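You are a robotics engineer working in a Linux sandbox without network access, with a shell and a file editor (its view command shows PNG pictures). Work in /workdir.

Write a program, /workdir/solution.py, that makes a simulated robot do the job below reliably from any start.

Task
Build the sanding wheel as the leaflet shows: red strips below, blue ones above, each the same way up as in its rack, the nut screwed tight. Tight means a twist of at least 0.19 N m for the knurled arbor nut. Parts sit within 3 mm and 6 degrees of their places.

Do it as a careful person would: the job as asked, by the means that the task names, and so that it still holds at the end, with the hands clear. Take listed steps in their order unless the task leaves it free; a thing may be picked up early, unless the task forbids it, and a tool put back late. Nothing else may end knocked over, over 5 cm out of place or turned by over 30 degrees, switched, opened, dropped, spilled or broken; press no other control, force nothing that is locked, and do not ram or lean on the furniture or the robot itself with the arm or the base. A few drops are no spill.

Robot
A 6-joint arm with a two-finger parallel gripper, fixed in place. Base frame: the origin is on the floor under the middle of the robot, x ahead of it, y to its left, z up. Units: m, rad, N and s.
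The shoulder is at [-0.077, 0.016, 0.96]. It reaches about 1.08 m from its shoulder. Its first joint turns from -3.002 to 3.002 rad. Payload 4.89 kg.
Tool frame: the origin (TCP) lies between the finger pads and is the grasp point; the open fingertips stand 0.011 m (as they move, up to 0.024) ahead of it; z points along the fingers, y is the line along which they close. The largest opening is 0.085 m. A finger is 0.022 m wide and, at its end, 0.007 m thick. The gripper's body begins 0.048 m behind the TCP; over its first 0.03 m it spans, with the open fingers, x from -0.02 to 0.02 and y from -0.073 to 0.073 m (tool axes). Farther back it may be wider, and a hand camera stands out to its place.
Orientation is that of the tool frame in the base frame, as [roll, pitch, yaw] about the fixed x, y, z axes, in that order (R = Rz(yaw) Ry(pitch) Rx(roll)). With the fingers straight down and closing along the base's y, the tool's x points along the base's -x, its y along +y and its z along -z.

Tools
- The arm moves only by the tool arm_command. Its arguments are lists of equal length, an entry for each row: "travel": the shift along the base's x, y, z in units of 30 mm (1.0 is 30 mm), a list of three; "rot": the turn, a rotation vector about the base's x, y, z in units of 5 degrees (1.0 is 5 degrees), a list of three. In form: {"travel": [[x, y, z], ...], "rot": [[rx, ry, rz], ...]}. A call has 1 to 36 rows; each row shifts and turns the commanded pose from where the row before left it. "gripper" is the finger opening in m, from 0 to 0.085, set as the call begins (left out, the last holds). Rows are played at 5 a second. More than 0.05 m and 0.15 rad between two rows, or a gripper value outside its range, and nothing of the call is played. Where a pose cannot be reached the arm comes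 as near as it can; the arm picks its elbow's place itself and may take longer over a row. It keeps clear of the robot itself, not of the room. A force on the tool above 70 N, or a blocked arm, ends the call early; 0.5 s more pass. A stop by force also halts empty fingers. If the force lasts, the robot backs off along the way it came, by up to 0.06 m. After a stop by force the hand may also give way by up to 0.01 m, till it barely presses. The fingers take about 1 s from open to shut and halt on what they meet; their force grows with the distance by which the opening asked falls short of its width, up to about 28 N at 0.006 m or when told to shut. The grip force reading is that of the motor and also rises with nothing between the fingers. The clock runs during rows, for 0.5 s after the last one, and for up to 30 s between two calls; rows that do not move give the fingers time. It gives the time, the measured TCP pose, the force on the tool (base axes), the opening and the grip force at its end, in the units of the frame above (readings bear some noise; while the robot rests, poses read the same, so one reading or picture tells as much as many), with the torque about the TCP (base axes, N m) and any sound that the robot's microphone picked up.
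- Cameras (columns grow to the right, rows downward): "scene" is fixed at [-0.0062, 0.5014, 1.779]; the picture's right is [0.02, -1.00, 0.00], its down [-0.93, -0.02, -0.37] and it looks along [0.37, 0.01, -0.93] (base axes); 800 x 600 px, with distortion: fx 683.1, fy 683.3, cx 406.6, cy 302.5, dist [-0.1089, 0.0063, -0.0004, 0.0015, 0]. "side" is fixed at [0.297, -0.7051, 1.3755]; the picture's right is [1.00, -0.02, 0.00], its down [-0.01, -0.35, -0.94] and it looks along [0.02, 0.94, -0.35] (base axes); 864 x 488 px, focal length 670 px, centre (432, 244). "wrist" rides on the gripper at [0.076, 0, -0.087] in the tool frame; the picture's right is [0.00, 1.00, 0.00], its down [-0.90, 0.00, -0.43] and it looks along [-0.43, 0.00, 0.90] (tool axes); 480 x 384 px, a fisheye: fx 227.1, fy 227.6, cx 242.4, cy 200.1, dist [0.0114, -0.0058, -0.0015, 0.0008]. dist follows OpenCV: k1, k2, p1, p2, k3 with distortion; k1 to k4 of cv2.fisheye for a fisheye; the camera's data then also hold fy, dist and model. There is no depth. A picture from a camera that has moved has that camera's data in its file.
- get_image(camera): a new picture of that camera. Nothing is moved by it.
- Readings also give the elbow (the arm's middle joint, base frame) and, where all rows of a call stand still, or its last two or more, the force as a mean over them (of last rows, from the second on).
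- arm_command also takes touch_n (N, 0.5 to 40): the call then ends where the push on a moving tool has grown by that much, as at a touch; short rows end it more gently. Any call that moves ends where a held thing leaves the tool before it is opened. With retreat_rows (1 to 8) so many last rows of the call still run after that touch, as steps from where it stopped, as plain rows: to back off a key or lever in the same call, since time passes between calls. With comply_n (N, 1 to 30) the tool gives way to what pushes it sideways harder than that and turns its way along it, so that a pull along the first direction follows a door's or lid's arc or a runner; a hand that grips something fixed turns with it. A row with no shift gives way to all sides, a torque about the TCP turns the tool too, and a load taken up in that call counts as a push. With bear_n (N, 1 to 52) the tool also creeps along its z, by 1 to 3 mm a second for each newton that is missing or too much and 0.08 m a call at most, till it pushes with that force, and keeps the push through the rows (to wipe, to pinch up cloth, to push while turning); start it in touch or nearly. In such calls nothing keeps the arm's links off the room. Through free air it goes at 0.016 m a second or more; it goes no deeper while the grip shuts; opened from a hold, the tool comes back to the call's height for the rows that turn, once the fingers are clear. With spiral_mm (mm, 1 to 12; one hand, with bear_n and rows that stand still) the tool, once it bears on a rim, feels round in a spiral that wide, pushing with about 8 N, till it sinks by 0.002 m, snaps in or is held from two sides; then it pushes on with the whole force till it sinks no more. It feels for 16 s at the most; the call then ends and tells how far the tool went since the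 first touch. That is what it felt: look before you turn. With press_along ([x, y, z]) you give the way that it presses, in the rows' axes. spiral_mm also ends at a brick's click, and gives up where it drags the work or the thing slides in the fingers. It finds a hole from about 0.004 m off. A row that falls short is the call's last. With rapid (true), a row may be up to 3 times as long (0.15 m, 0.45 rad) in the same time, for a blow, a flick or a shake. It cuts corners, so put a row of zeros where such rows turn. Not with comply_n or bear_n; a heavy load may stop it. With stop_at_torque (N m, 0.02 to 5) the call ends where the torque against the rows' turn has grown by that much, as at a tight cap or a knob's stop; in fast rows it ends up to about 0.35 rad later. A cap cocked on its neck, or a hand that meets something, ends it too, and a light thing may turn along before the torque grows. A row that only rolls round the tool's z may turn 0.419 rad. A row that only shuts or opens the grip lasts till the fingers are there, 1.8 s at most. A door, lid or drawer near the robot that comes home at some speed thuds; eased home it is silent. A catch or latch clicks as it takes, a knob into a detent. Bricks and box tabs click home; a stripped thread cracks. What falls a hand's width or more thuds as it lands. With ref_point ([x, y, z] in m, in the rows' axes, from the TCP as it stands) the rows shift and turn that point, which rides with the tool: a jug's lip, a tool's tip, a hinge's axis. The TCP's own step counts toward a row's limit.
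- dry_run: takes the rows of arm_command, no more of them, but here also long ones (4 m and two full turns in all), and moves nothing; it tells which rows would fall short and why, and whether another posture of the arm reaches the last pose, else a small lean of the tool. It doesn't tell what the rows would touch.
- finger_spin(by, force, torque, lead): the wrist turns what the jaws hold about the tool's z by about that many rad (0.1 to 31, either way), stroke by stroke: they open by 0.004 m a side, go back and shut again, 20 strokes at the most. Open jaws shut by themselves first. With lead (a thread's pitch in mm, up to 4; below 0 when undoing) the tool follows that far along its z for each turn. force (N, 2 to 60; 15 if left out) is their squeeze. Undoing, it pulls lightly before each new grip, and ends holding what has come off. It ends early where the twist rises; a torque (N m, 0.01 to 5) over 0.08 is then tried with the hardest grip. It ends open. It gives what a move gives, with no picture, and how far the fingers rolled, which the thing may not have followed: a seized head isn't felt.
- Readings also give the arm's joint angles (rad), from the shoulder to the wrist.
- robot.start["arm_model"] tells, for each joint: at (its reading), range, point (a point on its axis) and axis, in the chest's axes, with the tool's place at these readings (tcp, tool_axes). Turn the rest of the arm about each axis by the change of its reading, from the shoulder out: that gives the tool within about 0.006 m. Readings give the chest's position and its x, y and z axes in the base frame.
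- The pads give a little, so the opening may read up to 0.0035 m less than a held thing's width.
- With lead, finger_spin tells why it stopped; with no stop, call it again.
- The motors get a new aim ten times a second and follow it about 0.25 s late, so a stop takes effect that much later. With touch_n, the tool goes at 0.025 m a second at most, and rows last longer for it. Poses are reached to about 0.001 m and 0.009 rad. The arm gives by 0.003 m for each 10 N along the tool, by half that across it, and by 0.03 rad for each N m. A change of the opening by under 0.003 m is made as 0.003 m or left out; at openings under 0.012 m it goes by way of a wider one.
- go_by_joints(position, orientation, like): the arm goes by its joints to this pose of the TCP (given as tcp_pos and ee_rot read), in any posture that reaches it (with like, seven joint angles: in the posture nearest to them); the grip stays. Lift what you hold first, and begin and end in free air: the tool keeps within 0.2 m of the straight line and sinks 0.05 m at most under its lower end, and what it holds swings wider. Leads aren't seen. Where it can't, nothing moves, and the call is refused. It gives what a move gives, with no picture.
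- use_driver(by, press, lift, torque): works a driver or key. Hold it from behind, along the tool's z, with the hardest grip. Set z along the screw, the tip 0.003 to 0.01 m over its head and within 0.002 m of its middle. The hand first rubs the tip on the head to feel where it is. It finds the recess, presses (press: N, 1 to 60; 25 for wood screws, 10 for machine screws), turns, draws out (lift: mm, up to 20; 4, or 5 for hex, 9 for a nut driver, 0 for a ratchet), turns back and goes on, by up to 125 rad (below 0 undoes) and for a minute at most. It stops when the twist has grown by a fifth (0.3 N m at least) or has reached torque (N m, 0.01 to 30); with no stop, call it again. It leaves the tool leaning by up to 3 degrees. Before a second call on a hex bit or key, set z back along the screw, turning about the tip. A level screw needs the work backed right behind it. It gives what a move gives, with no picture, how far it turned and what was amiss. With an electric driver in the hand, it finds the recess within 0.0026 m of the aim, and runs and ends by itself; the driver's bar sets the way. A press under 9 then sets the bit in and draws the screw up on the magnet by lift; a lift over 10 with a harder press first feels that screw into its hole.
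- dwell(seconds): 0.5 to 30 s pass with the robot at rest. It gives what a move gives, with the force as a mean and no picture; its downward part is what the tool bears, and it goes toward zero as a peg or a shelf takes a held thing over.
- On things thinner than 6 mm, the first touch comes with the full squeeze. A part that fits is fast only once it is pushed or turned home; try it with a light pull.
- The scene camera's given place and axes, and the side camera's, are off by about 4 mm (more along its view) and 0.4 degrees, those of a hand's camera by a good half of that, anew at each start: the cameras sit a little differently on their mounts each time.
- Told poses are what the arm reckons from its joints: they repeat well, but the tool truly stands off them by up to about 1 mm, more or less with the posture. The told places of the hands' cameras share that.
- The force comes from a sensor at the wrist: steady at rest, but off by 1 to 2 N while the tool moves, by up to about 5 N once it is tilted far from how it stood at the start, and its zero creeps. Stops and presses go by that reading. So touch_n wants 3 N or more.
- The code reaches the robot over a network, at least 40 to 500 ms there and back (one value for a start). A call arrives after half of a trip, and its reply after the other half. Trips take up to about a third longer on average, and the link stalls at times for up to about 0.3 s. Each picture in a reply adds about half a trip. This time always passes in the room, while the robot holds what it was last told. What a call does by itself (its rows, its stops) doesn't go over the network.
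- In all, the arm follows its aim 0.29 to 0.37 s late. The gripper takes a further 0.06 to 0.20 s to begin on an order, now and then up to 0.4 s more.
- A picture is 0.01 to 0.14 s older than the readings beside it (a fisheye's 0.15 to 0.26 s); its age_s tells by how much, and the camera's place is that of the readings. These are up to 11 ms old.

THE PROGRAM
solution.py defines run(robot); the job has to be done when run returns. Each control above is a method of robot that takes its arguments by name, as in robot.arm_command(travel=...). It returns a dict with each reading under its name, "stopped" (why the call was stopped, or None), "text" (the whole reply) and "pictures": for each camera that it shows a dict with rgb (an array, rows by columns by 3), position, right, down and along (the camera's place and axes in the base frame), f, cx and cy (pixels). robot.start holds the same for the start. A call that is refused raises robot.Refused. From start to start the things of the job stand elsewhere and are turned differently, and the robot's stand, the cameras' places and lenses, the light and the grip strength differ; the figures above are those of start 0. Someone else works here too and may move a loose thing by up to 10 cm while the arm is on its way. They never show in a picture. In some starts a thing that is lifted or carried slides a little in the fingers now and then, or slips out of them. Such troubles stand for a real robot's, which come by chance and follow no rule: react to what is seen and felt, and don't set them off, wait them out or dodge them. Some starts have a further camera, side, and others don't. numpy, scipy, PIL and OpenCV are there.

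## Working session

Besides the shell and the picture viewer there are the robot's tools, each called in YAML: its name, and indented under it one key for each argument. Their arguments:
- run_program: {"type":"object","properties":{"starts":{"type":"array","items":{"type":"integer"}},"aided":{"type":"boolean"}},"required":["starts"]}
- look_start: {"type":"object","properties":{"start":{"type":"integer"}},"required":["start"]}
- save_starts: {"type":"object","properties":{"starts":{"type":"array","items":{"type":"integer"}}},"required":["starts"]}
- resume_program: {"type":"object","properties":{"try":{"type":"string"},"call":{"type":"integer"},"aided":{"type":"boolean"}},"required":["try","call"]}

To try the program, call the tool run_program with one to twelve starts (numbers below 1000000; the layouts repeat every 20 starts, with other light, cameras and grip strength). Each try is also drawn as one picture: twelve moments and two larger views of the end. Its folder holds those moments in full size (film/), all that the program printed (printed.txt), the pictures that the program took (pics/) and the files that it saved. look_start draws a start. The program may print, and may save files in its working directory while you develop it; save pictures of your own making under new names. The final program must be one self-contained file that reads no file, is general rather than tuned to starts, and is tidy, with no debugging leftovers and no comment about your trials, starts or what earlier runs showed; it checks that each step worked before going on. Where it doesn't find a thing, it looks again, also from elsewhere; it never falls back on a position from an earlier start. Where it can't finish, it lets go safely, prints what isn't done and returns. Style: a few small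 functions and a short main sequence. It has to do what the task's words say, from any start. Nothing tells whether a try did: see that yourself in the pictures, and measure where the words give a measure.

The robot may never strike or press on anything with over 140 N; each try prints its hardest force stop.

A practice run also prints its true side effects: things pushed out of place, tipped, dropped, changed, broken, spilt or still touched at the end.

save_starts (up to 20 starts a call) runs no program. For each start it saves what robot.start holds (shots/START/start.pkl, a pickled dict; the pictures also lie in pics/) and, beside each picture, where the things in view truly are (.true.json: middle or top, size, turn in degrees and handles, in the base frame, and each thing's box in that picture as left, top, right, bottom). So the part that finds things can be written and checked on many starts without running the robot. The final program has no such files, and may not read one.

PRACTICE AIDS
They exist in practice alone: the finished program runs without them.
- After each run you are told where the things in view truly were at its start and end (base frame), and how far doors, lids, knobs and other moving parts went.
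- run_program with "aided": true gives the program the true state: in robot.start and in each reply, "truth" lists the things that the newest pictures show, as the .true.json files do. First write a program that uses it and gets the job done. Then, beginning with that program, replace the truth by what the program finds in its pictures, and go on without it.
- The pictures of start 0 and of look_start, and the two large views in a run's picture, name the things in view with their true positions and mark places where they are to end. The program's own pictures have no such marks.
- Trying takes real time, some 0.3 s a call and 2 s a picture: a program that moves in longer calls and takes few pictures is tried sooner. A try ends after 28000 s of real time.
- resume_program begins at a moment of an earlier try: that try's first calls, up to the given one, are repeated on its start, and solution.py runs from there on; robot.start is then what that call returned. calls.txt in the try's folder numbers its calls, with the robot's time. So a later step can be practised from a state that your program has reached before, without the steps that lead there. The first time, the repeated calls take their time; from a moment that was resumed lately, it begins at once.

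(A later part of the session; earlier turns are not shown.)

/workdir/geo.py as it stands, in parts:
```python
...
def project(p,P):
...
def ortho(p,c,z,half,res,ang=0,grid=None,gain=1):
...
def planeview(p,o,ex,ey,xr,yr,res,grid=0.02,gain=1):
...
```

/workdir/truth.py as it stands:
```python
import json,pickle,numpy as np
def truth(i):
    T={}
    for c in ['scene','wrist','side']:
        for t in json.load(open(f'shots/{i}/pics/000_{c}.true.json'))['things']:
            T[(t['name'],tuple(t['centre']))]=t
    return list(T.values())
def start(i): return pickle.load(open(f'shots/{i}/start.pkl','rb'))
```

View /workdir/v/a.png

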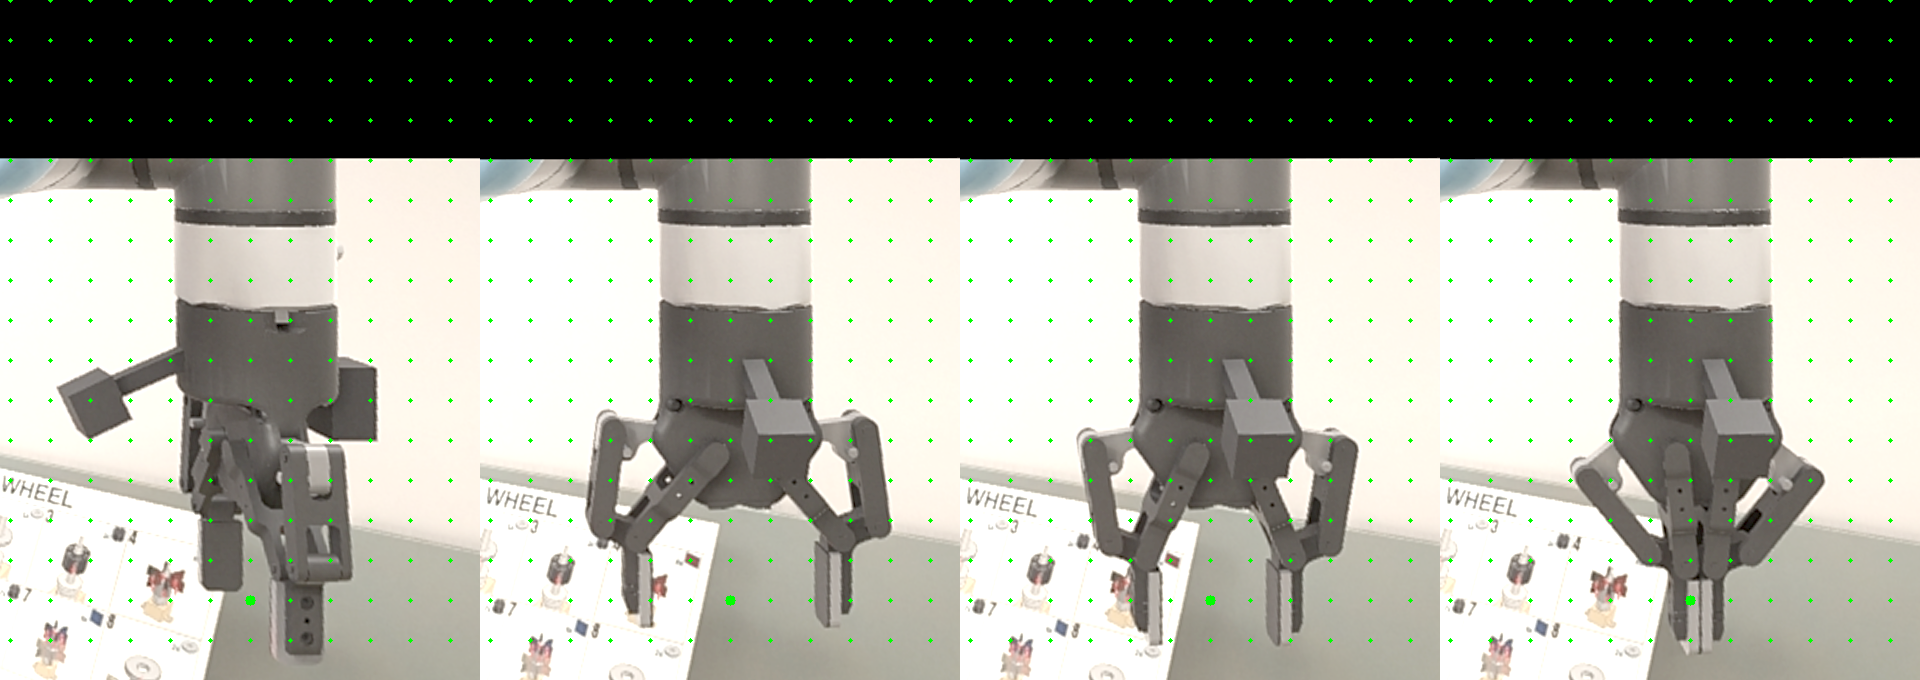

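```bash
cd /workdir; cat > fitdev.py <<'E'
import numpy as np, cv2, pickle
from scipy.optimize import least_squares
from scipy.spatial.transform import Rotation as Rot
from geo import *
def corrected(p,c):
    q=dict(p); A=np.array([p['right'],p['down'],p['along']]).T
    u,_,vt=np.linalg.svd(A); A=u@vt
    M=np.array([[0,1,0],[-.9013,0,-.4333],[-.4333,0,.9013]]).T
    R=A@M.T
    q['position']=p['position']+R@c[:3]*1e-3
    B=R@Rot.from_rotvec(c[3:]*1e-3).as_matrix()@M
    q['right'],q['down'],q['along']=B.T
    return q
def seg(a,b,n):
    a=np.array(a,float);b=np.array(b,float);t=(np.arange(n)+.5)/n*0.8+0.1
    return np.hstack([a+t[:,None]*(b-a),np.tile((b-a)/np.linalg.norm(b-a),(n,1))])
def arc(r,z,a0,a1,n):
    t=a0+(np.arange(n)+.5)/n*(a1-a0)
    return np.column_stack([r*np.cos(t),r*np.sin(t),t*0+z,-np.sin(t),np.cos(t),t*0])
def rz(E,a):
    R=Rot.from_rotvec([0,0,a]).as_matrix(); return np.hstack([E[:,:3]@R.T,E[:,3:]@R.T])
def place(E,x,y,z,a):
    E=rz(E,a); E[:,:3]+=[x,y,z]; E[:,:3]*=1e-3; return E
def measure(p,E,rng):
    uv=project(p,E[:,:3]); t=project(p,E[:,:3]+E[:,3:]*1e-4)-uv; t/=np.linalg.norm(t,axis=1,keepdims=True)
    n=np.column_stack([-t[:,1],t[:,0]]); s=np.arange(-rng-1,rng+1.01,0.25)
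    im=p['rgb'].astype(np.float32); pr=0
    for k in (-1,0,1):
        m=(uv[:,None]+k*t[:,None]+s[None,:,None]*n[:,None]).astype(np.float32)
        pr=pr+cv2.remap(im,m[...,0],m[...,1],cv2.INTER_CUBIC)/3
    g=np.linalg.norm(pr[:,4:]-pr[:,:-4],axis=2); s=s[2:-2]
    i=np.argmax((g*np.exp(-.5*(s/rng)**2))[:,2:-2],1)+2; k=np.arange(len(i))
    for _ in range(2):
        i=np.clip(i+(g[k,i+1]>g[k,i])-(g[k,i-1]>g[k,i])*1,2,len(s)-3)
    a,b,c=g[k,i-2],g[k,i],g[k,i+2]
    d=s[i]+0.5*np.clip(0.5*(a-c)/np.minimum(a-2*b+c,-1e-6),-1,1)
    w=np.clip(b/25,0,1)*(b>=np.maximum(a,c))
    return uv+d[:,None]*n,n,w
def fit(views,model,par,free,cam,freecam,ranges=(6,4,3,2,1.5,1.5)):
    par=dict(par); cam=np.array(cam,float)
    for rng in ranges:
        obs=[]
        for p in views:
            q=corrected(p,cam); E,vis=model(par,q,p); obs.append((vis,)+measure(q,E[vis],rng))
        def res(x):
            pp=dict(par); pp.update(zip(free,x)); c=cam.copy(); c[freecam]=x[len(free):]; out=[]
            for p,(vis,uv,n,w) in zip(views,obs):
                q=corrected(p,c); out.append(((project(q,model(pp,q,p)[0][vis,:3])-uv)*n).sum(1)*w)
            out.append(c/np.array([2,2,2,4,4,4])*0.3)
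            return np.concatenate(out)
        r=least_squares(res,np.r_[[par[k] for k in free],cam[freecam]],loss='cauchy',f_scale=rng/5,x_scale='jac',diff_step=None)
        par.update(zip(free,r.x)); cam[freecam]=r.x[len(free):]
    print('med',np.median(np.abs(r.fun)).round(3),{k:round(float(par[k]),2) for k in free},cam.round(2))
    return par,cam
def draw(p,E,f=4,half=70,gam=1):
    uv=project(p,E[:,:3]); c=np.round(np.median(uv,0)).astype(int)-half
    M=np.array([[f,0,-c[0]*f],[0,f,-c[1]*f]],float)
    im=cv2.warpAffine(np.ascontiguousarray(p['rgb'][:,:,::-1]),M,(2*half*f,2*half*f),flags=cv2.INTER_CUBIC)
    im=(255*(im/255.)**gam).astype(np.uint8)
    for u in (uv-c)*f: cv2.circle(im,(int(u[0]*16),int(u[1]*16)),18,(0,255,0),-1,cv2.LINE_AA,4)
    return im
def hub(m,q,p):
    r0,r1,wp,wn,a,R=[m[k] for k in 'r0 r1 wp wn a R'.split()]
    S=[seg((r0,-wp,0),(r0,wp,0),6),arc(R,0,.14,np.pi/3-.14,12),seg((a,-a*.5,0),(a,a*.5,0),6)]
    for s in(-1,1): S+=[seg((r0,s*wp,0),(r1,s*wp,0),4),seg((r1,s*wp,0),(r1,s*wn,0),2),seg((r1,s*wn,0),(27.8,s*wn,0),4)]
    S=np.vstack(S); E=place(np.vstack([rz(S,k*np.pi/3) for k in range(6)]),m['x'],m['y'],m['z'],np.radians(m['t']))
    return E,np.ones(len(E),bool)
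E
cat > t1.py <<'E'
from fitdev import *
P=dict(pickle.load(open('runs/004_start0/log.pkl','rb')))
V=[P[k] for k in('hub1','hub2','hub3')]
m=dict(x=112,y=631,z=776,t=-23,r0=17.5,r1=22.7,wp=5,wn=2.5,a=8.8,R=28)
c=np.array([-1,-1.5,-3.5,0,0,0.])
best=None
m,c=fit(V[:1],hub,m,['x','y','z','t'],np.zeros(6),[],(6,5,4,3))
m,c=fit(V,hub,m,['x','y','z','t'],np.zeros(6),[0,1],(8,6,4,3))
c[2]=m['z']-776; m['z']=776
m,c=fit(V,hub,m,['x','y','t','r0','r1','wp','wn','a','R'],c,[0,1,2,3,4,5],(3,2,2,1.5))
cv2.imwrite('v/a.png',np.hstack([draw(corrected(p,c),hub(m,0,0)[0],3,100) for p in V]))
E
python3 t1.py
```

```text
med 0.415 {'x': 113.36, 'y': 628.97, 'z': 771.22, 't': -23.68} [0. 0. 0. 0. 0. 0.]
med 0.524 {'x': 111.34, 'y': 629.82, 'z': 771.4, 't': -24.07} [0.98 1.71 0.   0.   0.   0.  ]
med 0.127 {'x': 111.45, 'y': 630.02, 't': -23.32, 'r0': 17.55, 'r1': 22.28, 'wp': 5.3, 'wn': 1.96, 'a': 9.09, 'R': 27.83} [ 1.29  0.98 -4.13 -8.18 -4.86  0.21]
```

View /workdir/v/a.png

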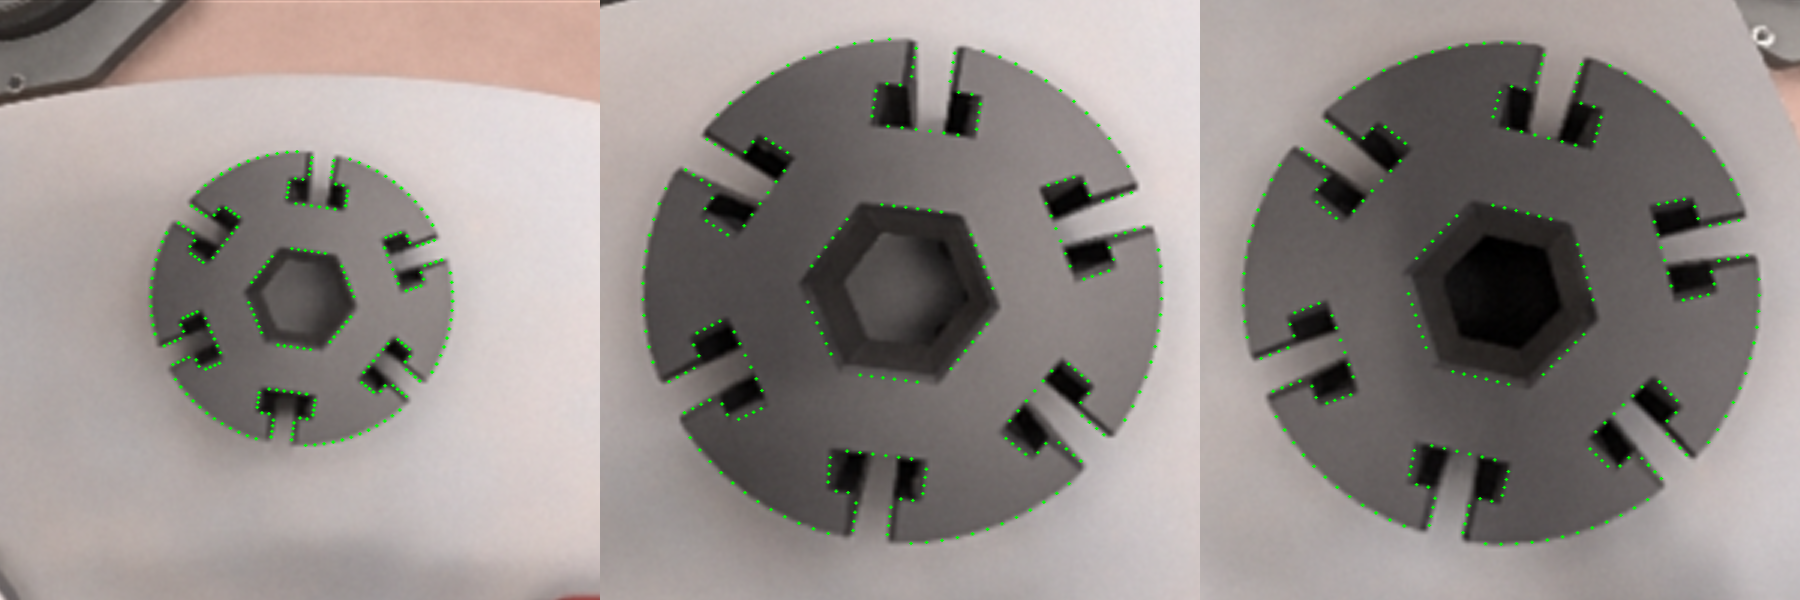

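```bash
cd /workdir; cat > t2.py <<'E'
from fitdev import *
P=dict(pickle.load(open('runs/004_start0/log.pkl','rb')))
P3={k:v['pictures']['wrist'] for k,v in pickle.load(open('runs/003_start0/log.pkl','rb'))}
c=np.array([1.29,0.98,-4.13,-8.18,-4.86,0.21])
A=np.array([0.4485,0.500,0])
o=[]
for k in ('arb225','arb285'):
    q=corrected(P[k],c); d=A-q['position']; d[2]=0; d/=np.linalg.norm(d); ex=np.array([d[1],-d[0],0])
    o.append(planeview(q,A+[0,0,.74],ex,[0,0,-1],(-.05,.05),(-.21,0),0.00025,0.01))
q=corrected(P3['blue'],c); d=A-q['position']; d[2]=0; d/=np.linalg.norm(d); ex=np.array([d[1],-d[0],0])
o.append(planeview(q,A+[0,0,.74],ex,[0,0,-1],(-.05,.05),(-.21,0),0.00025,0.01))
q=P['gs']; d=A-q['position']; d[2]=0; d/=np.linalg.norm(d); ex=np.array([d[1],-d[0],0])
o.append(planeview(q,A+[0,0,.74],ex,[0,0,-1],(-.05,.05),(-.21,0),0.00025,0.01))
q=corrected(P['arbtop'],c)
a=ortho(q,A,0.785,0.052,0.00025,np.radians(45),0.01); b=ortho(q,A,0.904,0.026,0.000125,np.radians(45),0.005)
t=np.vstack([a,b]); t=np.vstack([t,np.zeros((840-len(t),t.shape[1],3),np.uint8)])
cv2.imwrite('v/a.png',np.hstack(o+[t]))
E
python3 t2.py
```

```text
(no output)
```

View /workdir/v/a.png

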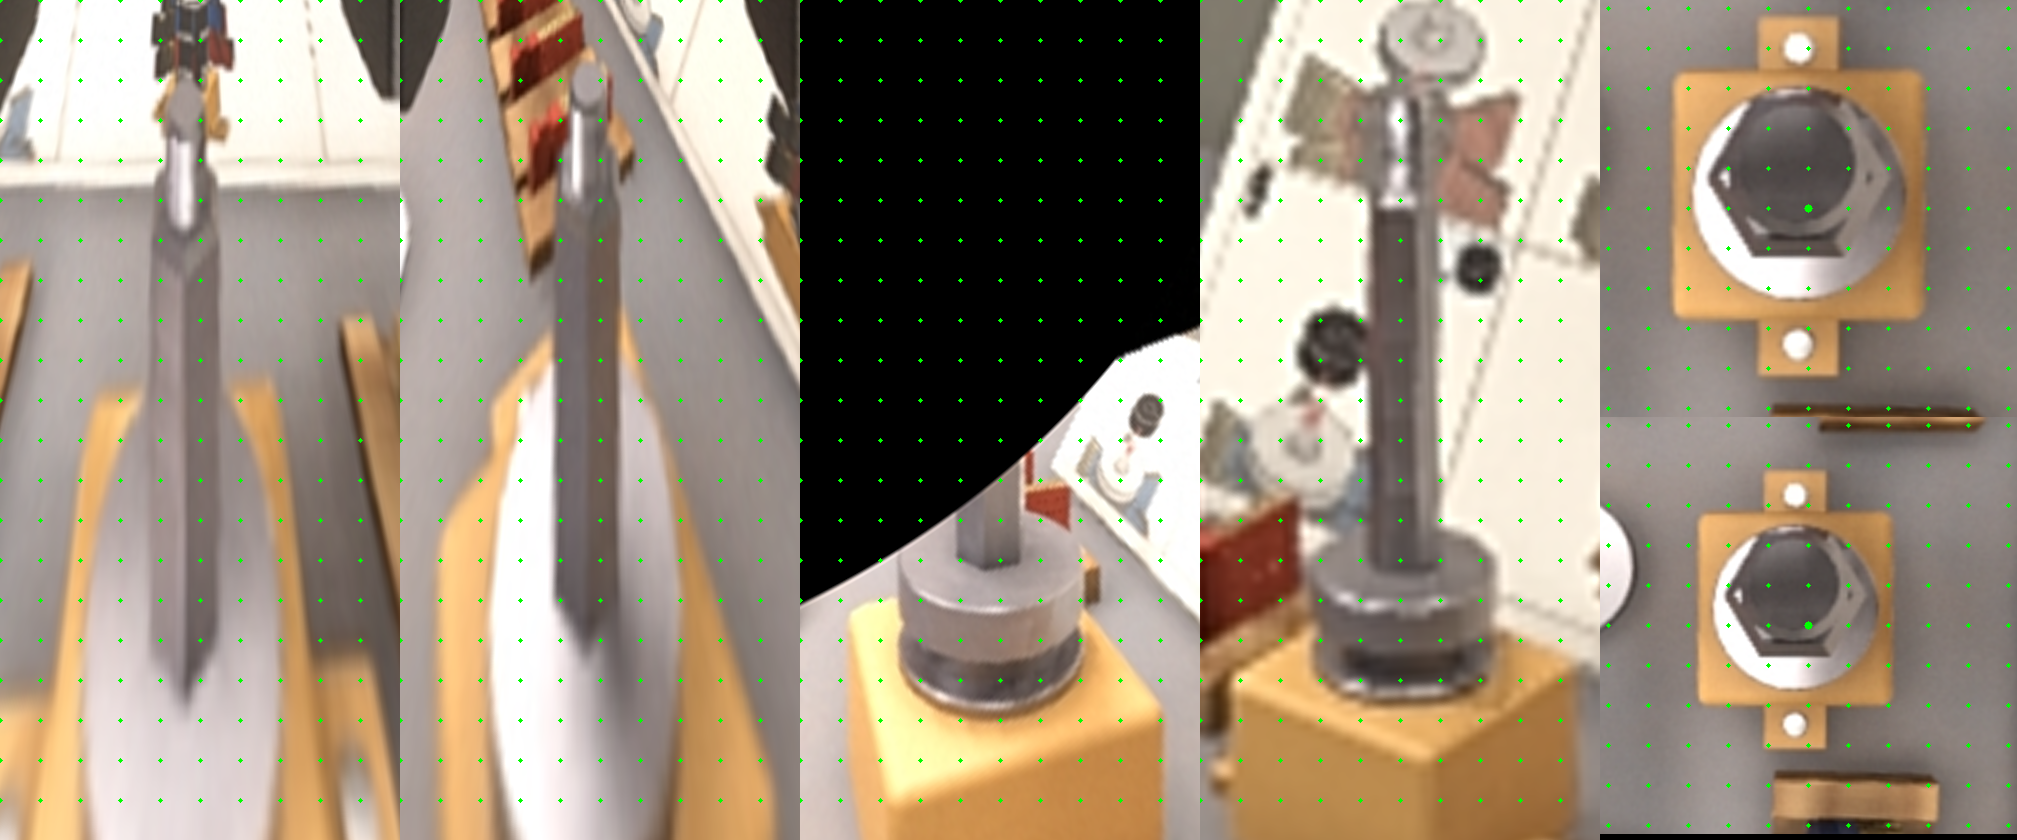

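```bash
cd /workdir; cat >> fitdev.py <<'E'
def hidden(P,c,r,z0,z1,sq=False):
    t=np.linspace(0.002,1,200)[:,None,None]; d=c-P; Q=P+d*t*np.minimum(1,220/np.linalg.norm(d,axis=1))[:,None]
    rr=np.abs(Q[...,:2]).max(-1) if sq else np.hypot(Q[...,0],Q[...,1])
    return ((rr<r)&(Q[...,2]>z0)&(Q[...,2]<z1)).any(0)
def arbor(m,q,p):
    t=np.radians(m['t']); c=Rot.from_rotvec([0,0,-t]).apply(q['position']*1e3-[m['x'],m['y'],0])
    b,zb,lw,ll,zl,rc,zc,a,zh,rt,zt=[m[k] for k in 'b zb lw ll zl rc zc a zh rt zt'.split()]
    S=[];V=[]
    def add(E,ok=True,shaft=True,col=True):
        v=np.full(len(E),ok)
        if shaft: v&=~hidden(E[:,:3],c,11,808,900)&~hidden(E[:,:3],c,7.5,808,927)
        if col: v&=~hidden(E[:,:3],c,24.5,783,808)&~hidden(E[:,:3],c,32,740,781,True) if E[0,2]<770 else ~hidden(E[:,:3],c,24.5,783,808)
        S.append(E);V.append(v)
    for k in range(4):
        n=np.array([np.cos(k*np.pi/2),np.sin(k*np.pi/2),0]); add(rz(seg((b,-b,zb),(b,b,zb),14),k*np.pi/2),c@n<b+5)
    for k in (0,np.pi):
        add(rz(np.vstack([seg((ll,-lw,zl),(ll,lw,zl),6),seg((b,lw,zl),(ll,lw,zl),6),seg((b,-lw,zl),(ll,-lw,zl),6)]),k))
    E=arc(rc,zc,0,2*np.pi,48); add(E,True,True,False); V[-1]&=(E[:,:2]@c[:2]<rc*(rc+8))
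    far=np.hypot(*c[:2])>30
    for k in range(6):
        an=k*np.pi/3; n=np.array([np.cos(an),np.sin(an),0]); n2=np.array([np.cos(an+np.pi/3),np.sin(an+np.pi/3),0]); h=a/np.sqrt(3)
        add(rz(seg((a,-h,zc),(a,h,zc),4),an),c@n>a+10,False,False)
        add(rz(seg((a,-h,zh),(a,h,zh),6),an),not far,False,False)
        add(rz(seg((a,h,zc),(a,h,zh),16),an),far and ((c@n>a)!=(c@n2>a)),False,False)
    add(arc(rt,zt,0,2*np.pi,20),far,False,False)
    return place(np.vstack(S),m['x'],m['y'],0,t),np.concatenate(V)
E
cat > t3.py <<'E'
from fitdev import *
L=pickle.load(open('runs/004_start0/log.pkl','rb')); P=dict(L)
V=[p for t,p in L if t.startswith('arb')]
c=np.array([1.29,0.98,-4.13,-8.18,-4.86,0.21])
m=dict(x=446.5,y=500.5,t=-45,b=31,zb=782,lw=10,ll=48,zl=744,rc=23,zc=808,a=8.5,zh=897,rt=4.3,zt=927)
m,c=fit(V,arbor,m,['x','y','t'],c,[0,1],(6,4,3,2))
m,c=fit(V,arbor,m,'x y t b zb lw ll zl rc zc a zh rt zt'.split(),c,[0,1,3,4,5],(3,2,2,1.5))
o=[]
for p in V[:3]+V[5:]:
    q=corrected(p,c);E,v=arbor(m,q,p); o.append(draw(q,E[v],4,75))
cv2.imwrite('v/a.png',np.vstack([np.hstack(o[:3]),np.hstack(o[3:])]))
for p in V: fit([p],arbor,m,['x','y','t'],c,[],(2,1.5))
E
time python3 t3.py
```

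```text
med 0.536 {'x': 444.9, 'y': 501.5, 't': -43.75} [ 1.75  0.7  -4.13 -8.18 -4.86  0.21]
med 0.192 {'x': 444.8, 'y': 501.26, 't': -44.85, 'b': 31.76, 'zb': 781.9, 'lw': 11.71, 'll': 47.37, 'zl': 747.99, 'rc': 22.79, 'zc': 810.79, 'a': 7.94, 'zh': 902.13, 'rt': 4.02, 'zt': 926.76} [ 1.93  1.49 -4.13 -2.27 -8.4  -3.32]
med 0.198 {'x': 444.65, 'y': 501.26, 't': -45.16} [ 1.93  1.49 -4.13 -2.27 -8.4  -3.32]
med 0.17 {'x': 444.77, 'y': 501.24, 't': -44.67} [ 1.93  1.49 -4.13 -2.27 -8.4  -3.32]
med 0.194 {'x': 444.87, 'y': 501.04, 't': -44.83} [ 1.93  1.49 -4.13 -2.27 -8.4  -3.32]
med 0.17 {'x': 444.67, 'y': 501.33, 't': -44.79} [ 1.93  1.49 -4.13 -2.27 -8.4  -3.32]
med 0.225 {'x': 444.78, 'y': 501.46, 't': -44.92} [ 1.93  1.49 -4.13 -2.27 -8.4  -3.32]
med 0.207 {'x': 444.99, 'y': 501.17, 't': -44.88} [ 1.93  1.49 -4.13 -2.27 -8.4  -3.32]
med 0.18 {'x': 444.83, 'y': 501.26, 't': -45.0} [ 1.93  1.49 -4.13 -2.27 -8.4  -3.32]
med 0.146 {'x': 444.8, 'y': 501.26, 't': -44.87} [ 1.93  1.49 -4.13 -2.27 -8.4  -3.32]
real	0m27.568s
user	0m29.990s
sys	0m0.088s
```

View /workdir/v/a.png

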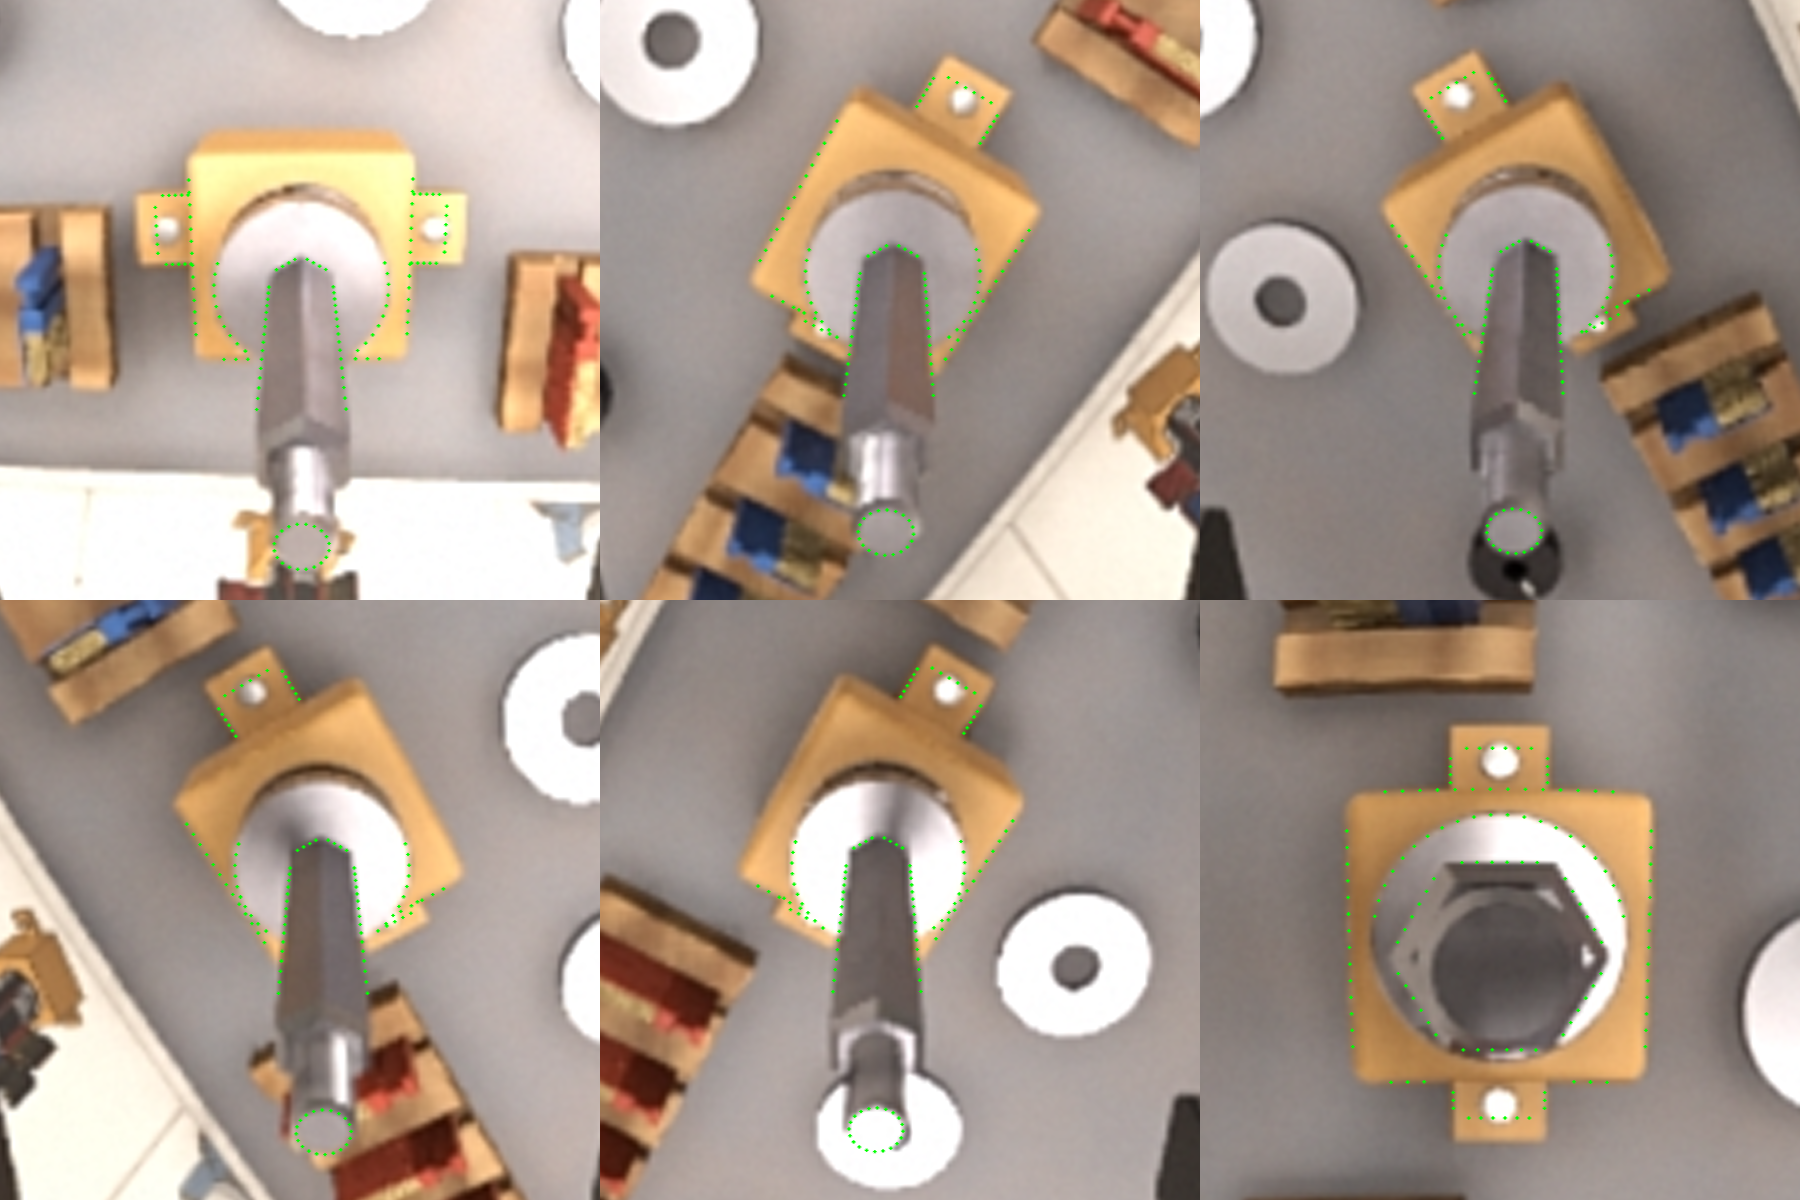

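```bash
cd /workdir; cat >> fitdev.py <<'E'
def ring(m,q,p):
    c=q['position']*1e3-[m['x'],m['y'],0]
    O=arc(m['R'],m['z'],0,2*np.pi,48); B=arc(m['R'],m['z0'],0,2*np.pi,48); H=arc(m['r'],m['z'],0,2*np.pi,24)
    f=O[:,:2]@c[:2]/m['R']-m['R']
    return place(np.vstack([O,B,H]),m['x'],m['y'],0,0),np.r_[f<5,f>25,np.ones(24,bool)]
def strip(m,q,p):
    x0,x1,x2,x3,w,wn,zt,zb=[m[k] for k in 'x0 x1 x2 x3 w wn zt zb'.split()]
    t=np.radians(m['t']); c=Rot.from_rotvec([0,0,-t]).apply(q['position']*1e3-[m['x'],m['y'],0])
    S=[seg((x0,-w,zt),(x0,w,zt),6),seg((x3,-w,zt),(x3,w,zt),6)]
    for s in(-1,1): S+=[seg((x0,s*w,zt),(x1,s*w,zt),3),seg((x2,s*w,zt),(x3,s*w,zt),5),seg((x1,s*wn,zt),(x2,s*wn,zt),4),seg((x1,s*w,zt),(x1,s*wn,zt),2),seg((x2,s*w,zt),(x2,s*wn,zt),2)]
    n=sum(map(len,S))
    S+=[seg((x0,-w,zb),(x0,w,zb),6),seg((x0,-w,zb),(x0,-w,zt),10),seg((x0,w,zb),(x0,w,zt),10)]
    E=place(np.vstack(S),m['x'],m['y'],0,t); v=np.ones(len(E),bool); v[n:]=c[0]<-15
    return E,v
E
cat > t4.py <<'E'
from fitdev import *
L=pickle.load(open('runs/004_start0/log.pkl','rb')); P=dict(L)
P3={k:v['pictures']['wrist'] for k,v in pickle.load(open('runs/003_start0/log.pkl','rb'))}
c=np.array([1.93,1.49,-4.13,-2.27,-8.4,-3.32]); o=[]
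def show(V,model,m,h=40,f=5):
    for p in V:
        q=corrected(p,c);E,v=model(m,q,p); o.append(draw(q,E[v],f,h,0.7))
V=[P3['disc'],P3['red'],P3['red2']]
m,_=fit(V,ring,dict(x=318,y=532,z=748,z0=740,R=28,r=9.7),['x','y'],c,[],(5,3))
m,_=fit(V,ring,m,['x','y','z','R','r'],c,[],(2,2,1.5)); show(V[:2],ring,m,50,4)
V=[P3['nut'],P3['blue'],P3['blue2']]
m,_=fit(V,ring,dict(x=475,y=368,z=756,z0=740,R=17,r=5.5),['x','y','z'],c,[],(12,8,5,3))
m,_=fit(V,ring,m,['x','y','z','R','r'],c,[],(2,2,1.5)); show(V[:2],ring,m)
V=[P['pre'],P['at'],P3['red']]
m=dict(x=330-17.7,y=675-17.7,t=45,x0=0,x1=4,x2=11,x3=18,w=4,wn=1.5,zt=781,zb=746)
m,_=fit(V,strip,m,['x','y','t'],c,[],(4,3,2))
m,_=fit(V,strip,m,'x y t x1 x2 x3 w wn zt zb'.split(),c,[],(2,2,1.5)); show(V,strip,m)
m2=dict(m,x=383-17.7,y=621-17.7)
m2,_=fit([P3['red2']],strip,m2,['x','y','t'],c,[],(4,3,2))
m2,_=fit([P3['red2']],strip,m2,'x y t x1 x2 x3 w wn'.split(),c,[],(2,2,1.5)); show([P3['red2']],strip,m2)
cv2.imwrite('v/a.png',np.vstack([np.hstack(o[:4]),np.hstack(o[4:])]))
from truth import *
for i in range(0,20,4):
    d=start(i); R=np.array(d['arm_model']['tool_axes']).T; w=d['pictures']['wrist']
    print(R.T@(w['position']-np.array(d['tcp_pos'])),R.T@w['along'],R.T@w['right'],w['cx'],w['cy'])
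E
time python3 t4.py
```

```text
med 0.463 {'x': 317.2, 'y': 531.84} [ 1.93  1.49 -4.13 -2.27 -8.4  -3.32]
med 0.193 {'x': 317.23, 'y': 531.83, 'z': 747.49, 'R': 27.77, 'r': 9.49} [ 1.93  1.49 -4.13 -2.27 -8.4  -3.32]
med 0.518 {'x': 474.11, 'y': 368.18, 'z': 759.03} [ 1.93  1.49 -4.13 -2.27 -8.4  -3.32]
med 0.224 {'x': 474.15, 'y': 368.04, 'z': 758.61, 'R': 17.48, 'r': 5.17} [ 1.93  1.49 -4.13 -2.27 -8.4  -3.32]
med 0.518 {'x': 309.96, 'y': 656.51, 't': 41.36} [ 1.93  1.49 -4.13 -2.27 -8.4  -3.32]
med 0.265 {'x': 310.81, 'y': 657.04, 't': 40.27, 'x1': 4.05, 'x2': 11.08, 'x3': 18.33, 'w': 4.49, 'wn': 1.17, 'zt': 778.59, 'zb': 745.43} [ 1.93  1.49 -4.13 -2.27 -8.4  -3.32]
med 0.388 {'x': 364.42, 'y': 603.01, 't': 41.12} [ 1.93  1.49 -4.13 -2.27 -8.4  -3.32]
med 0.099 {'x': 364.46, 'y': 602.12, 't': 44.84, 'x1': 4.31, 'x2': 11.66, 'x3': 18.98, 'w': 4.05, 'wn': 0.9} [ 1.93  1.49 -4.13 -2.27 -8.4  -3.32]
[ 0.0764744  -0.00048105 -0.08652275] [-4.3262934e-01 -2.4243000e-04  9.0162999e-01] [-9.97600000e-05  1.00000074e+00  3.99820000e-04] 242.4 200.1
[ 0.07425682  0.00010503 -0.08633717] [-4.2984866e-01  2.5147000e-04  9.0301511e-01] [-6.0015000e-04  9.9999985e-01 -4.9985000e-04] 242.4 200.1
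[ 0.076469   -0.00045348 -0.08653888] [-4.2912336e-01 -5.0012000e-04  9.0315728e-01] [-7.00160000e-04  1.00000098e+00  1.98880000e-04] 242.4 200.1
[ 0.07619061 -0.00085124 -0.08670778] [-4.2950952e-01  4.0604000e-04  9.0304300e-01] [ 2.99950000e-04  1.00000064e+00 -2.99940000e-04] 242.4 200.1
[ 0.0761999  -0.00051524 -0.0865    ] [-0.43179978  0.00118636  0.902     ] [ 1.0000000e-03  9.9999984e-01 -7.0000000e-04] 242.4 200.1
real	0m2.167s
user	0m1.920s
sys	0m0.228s
```

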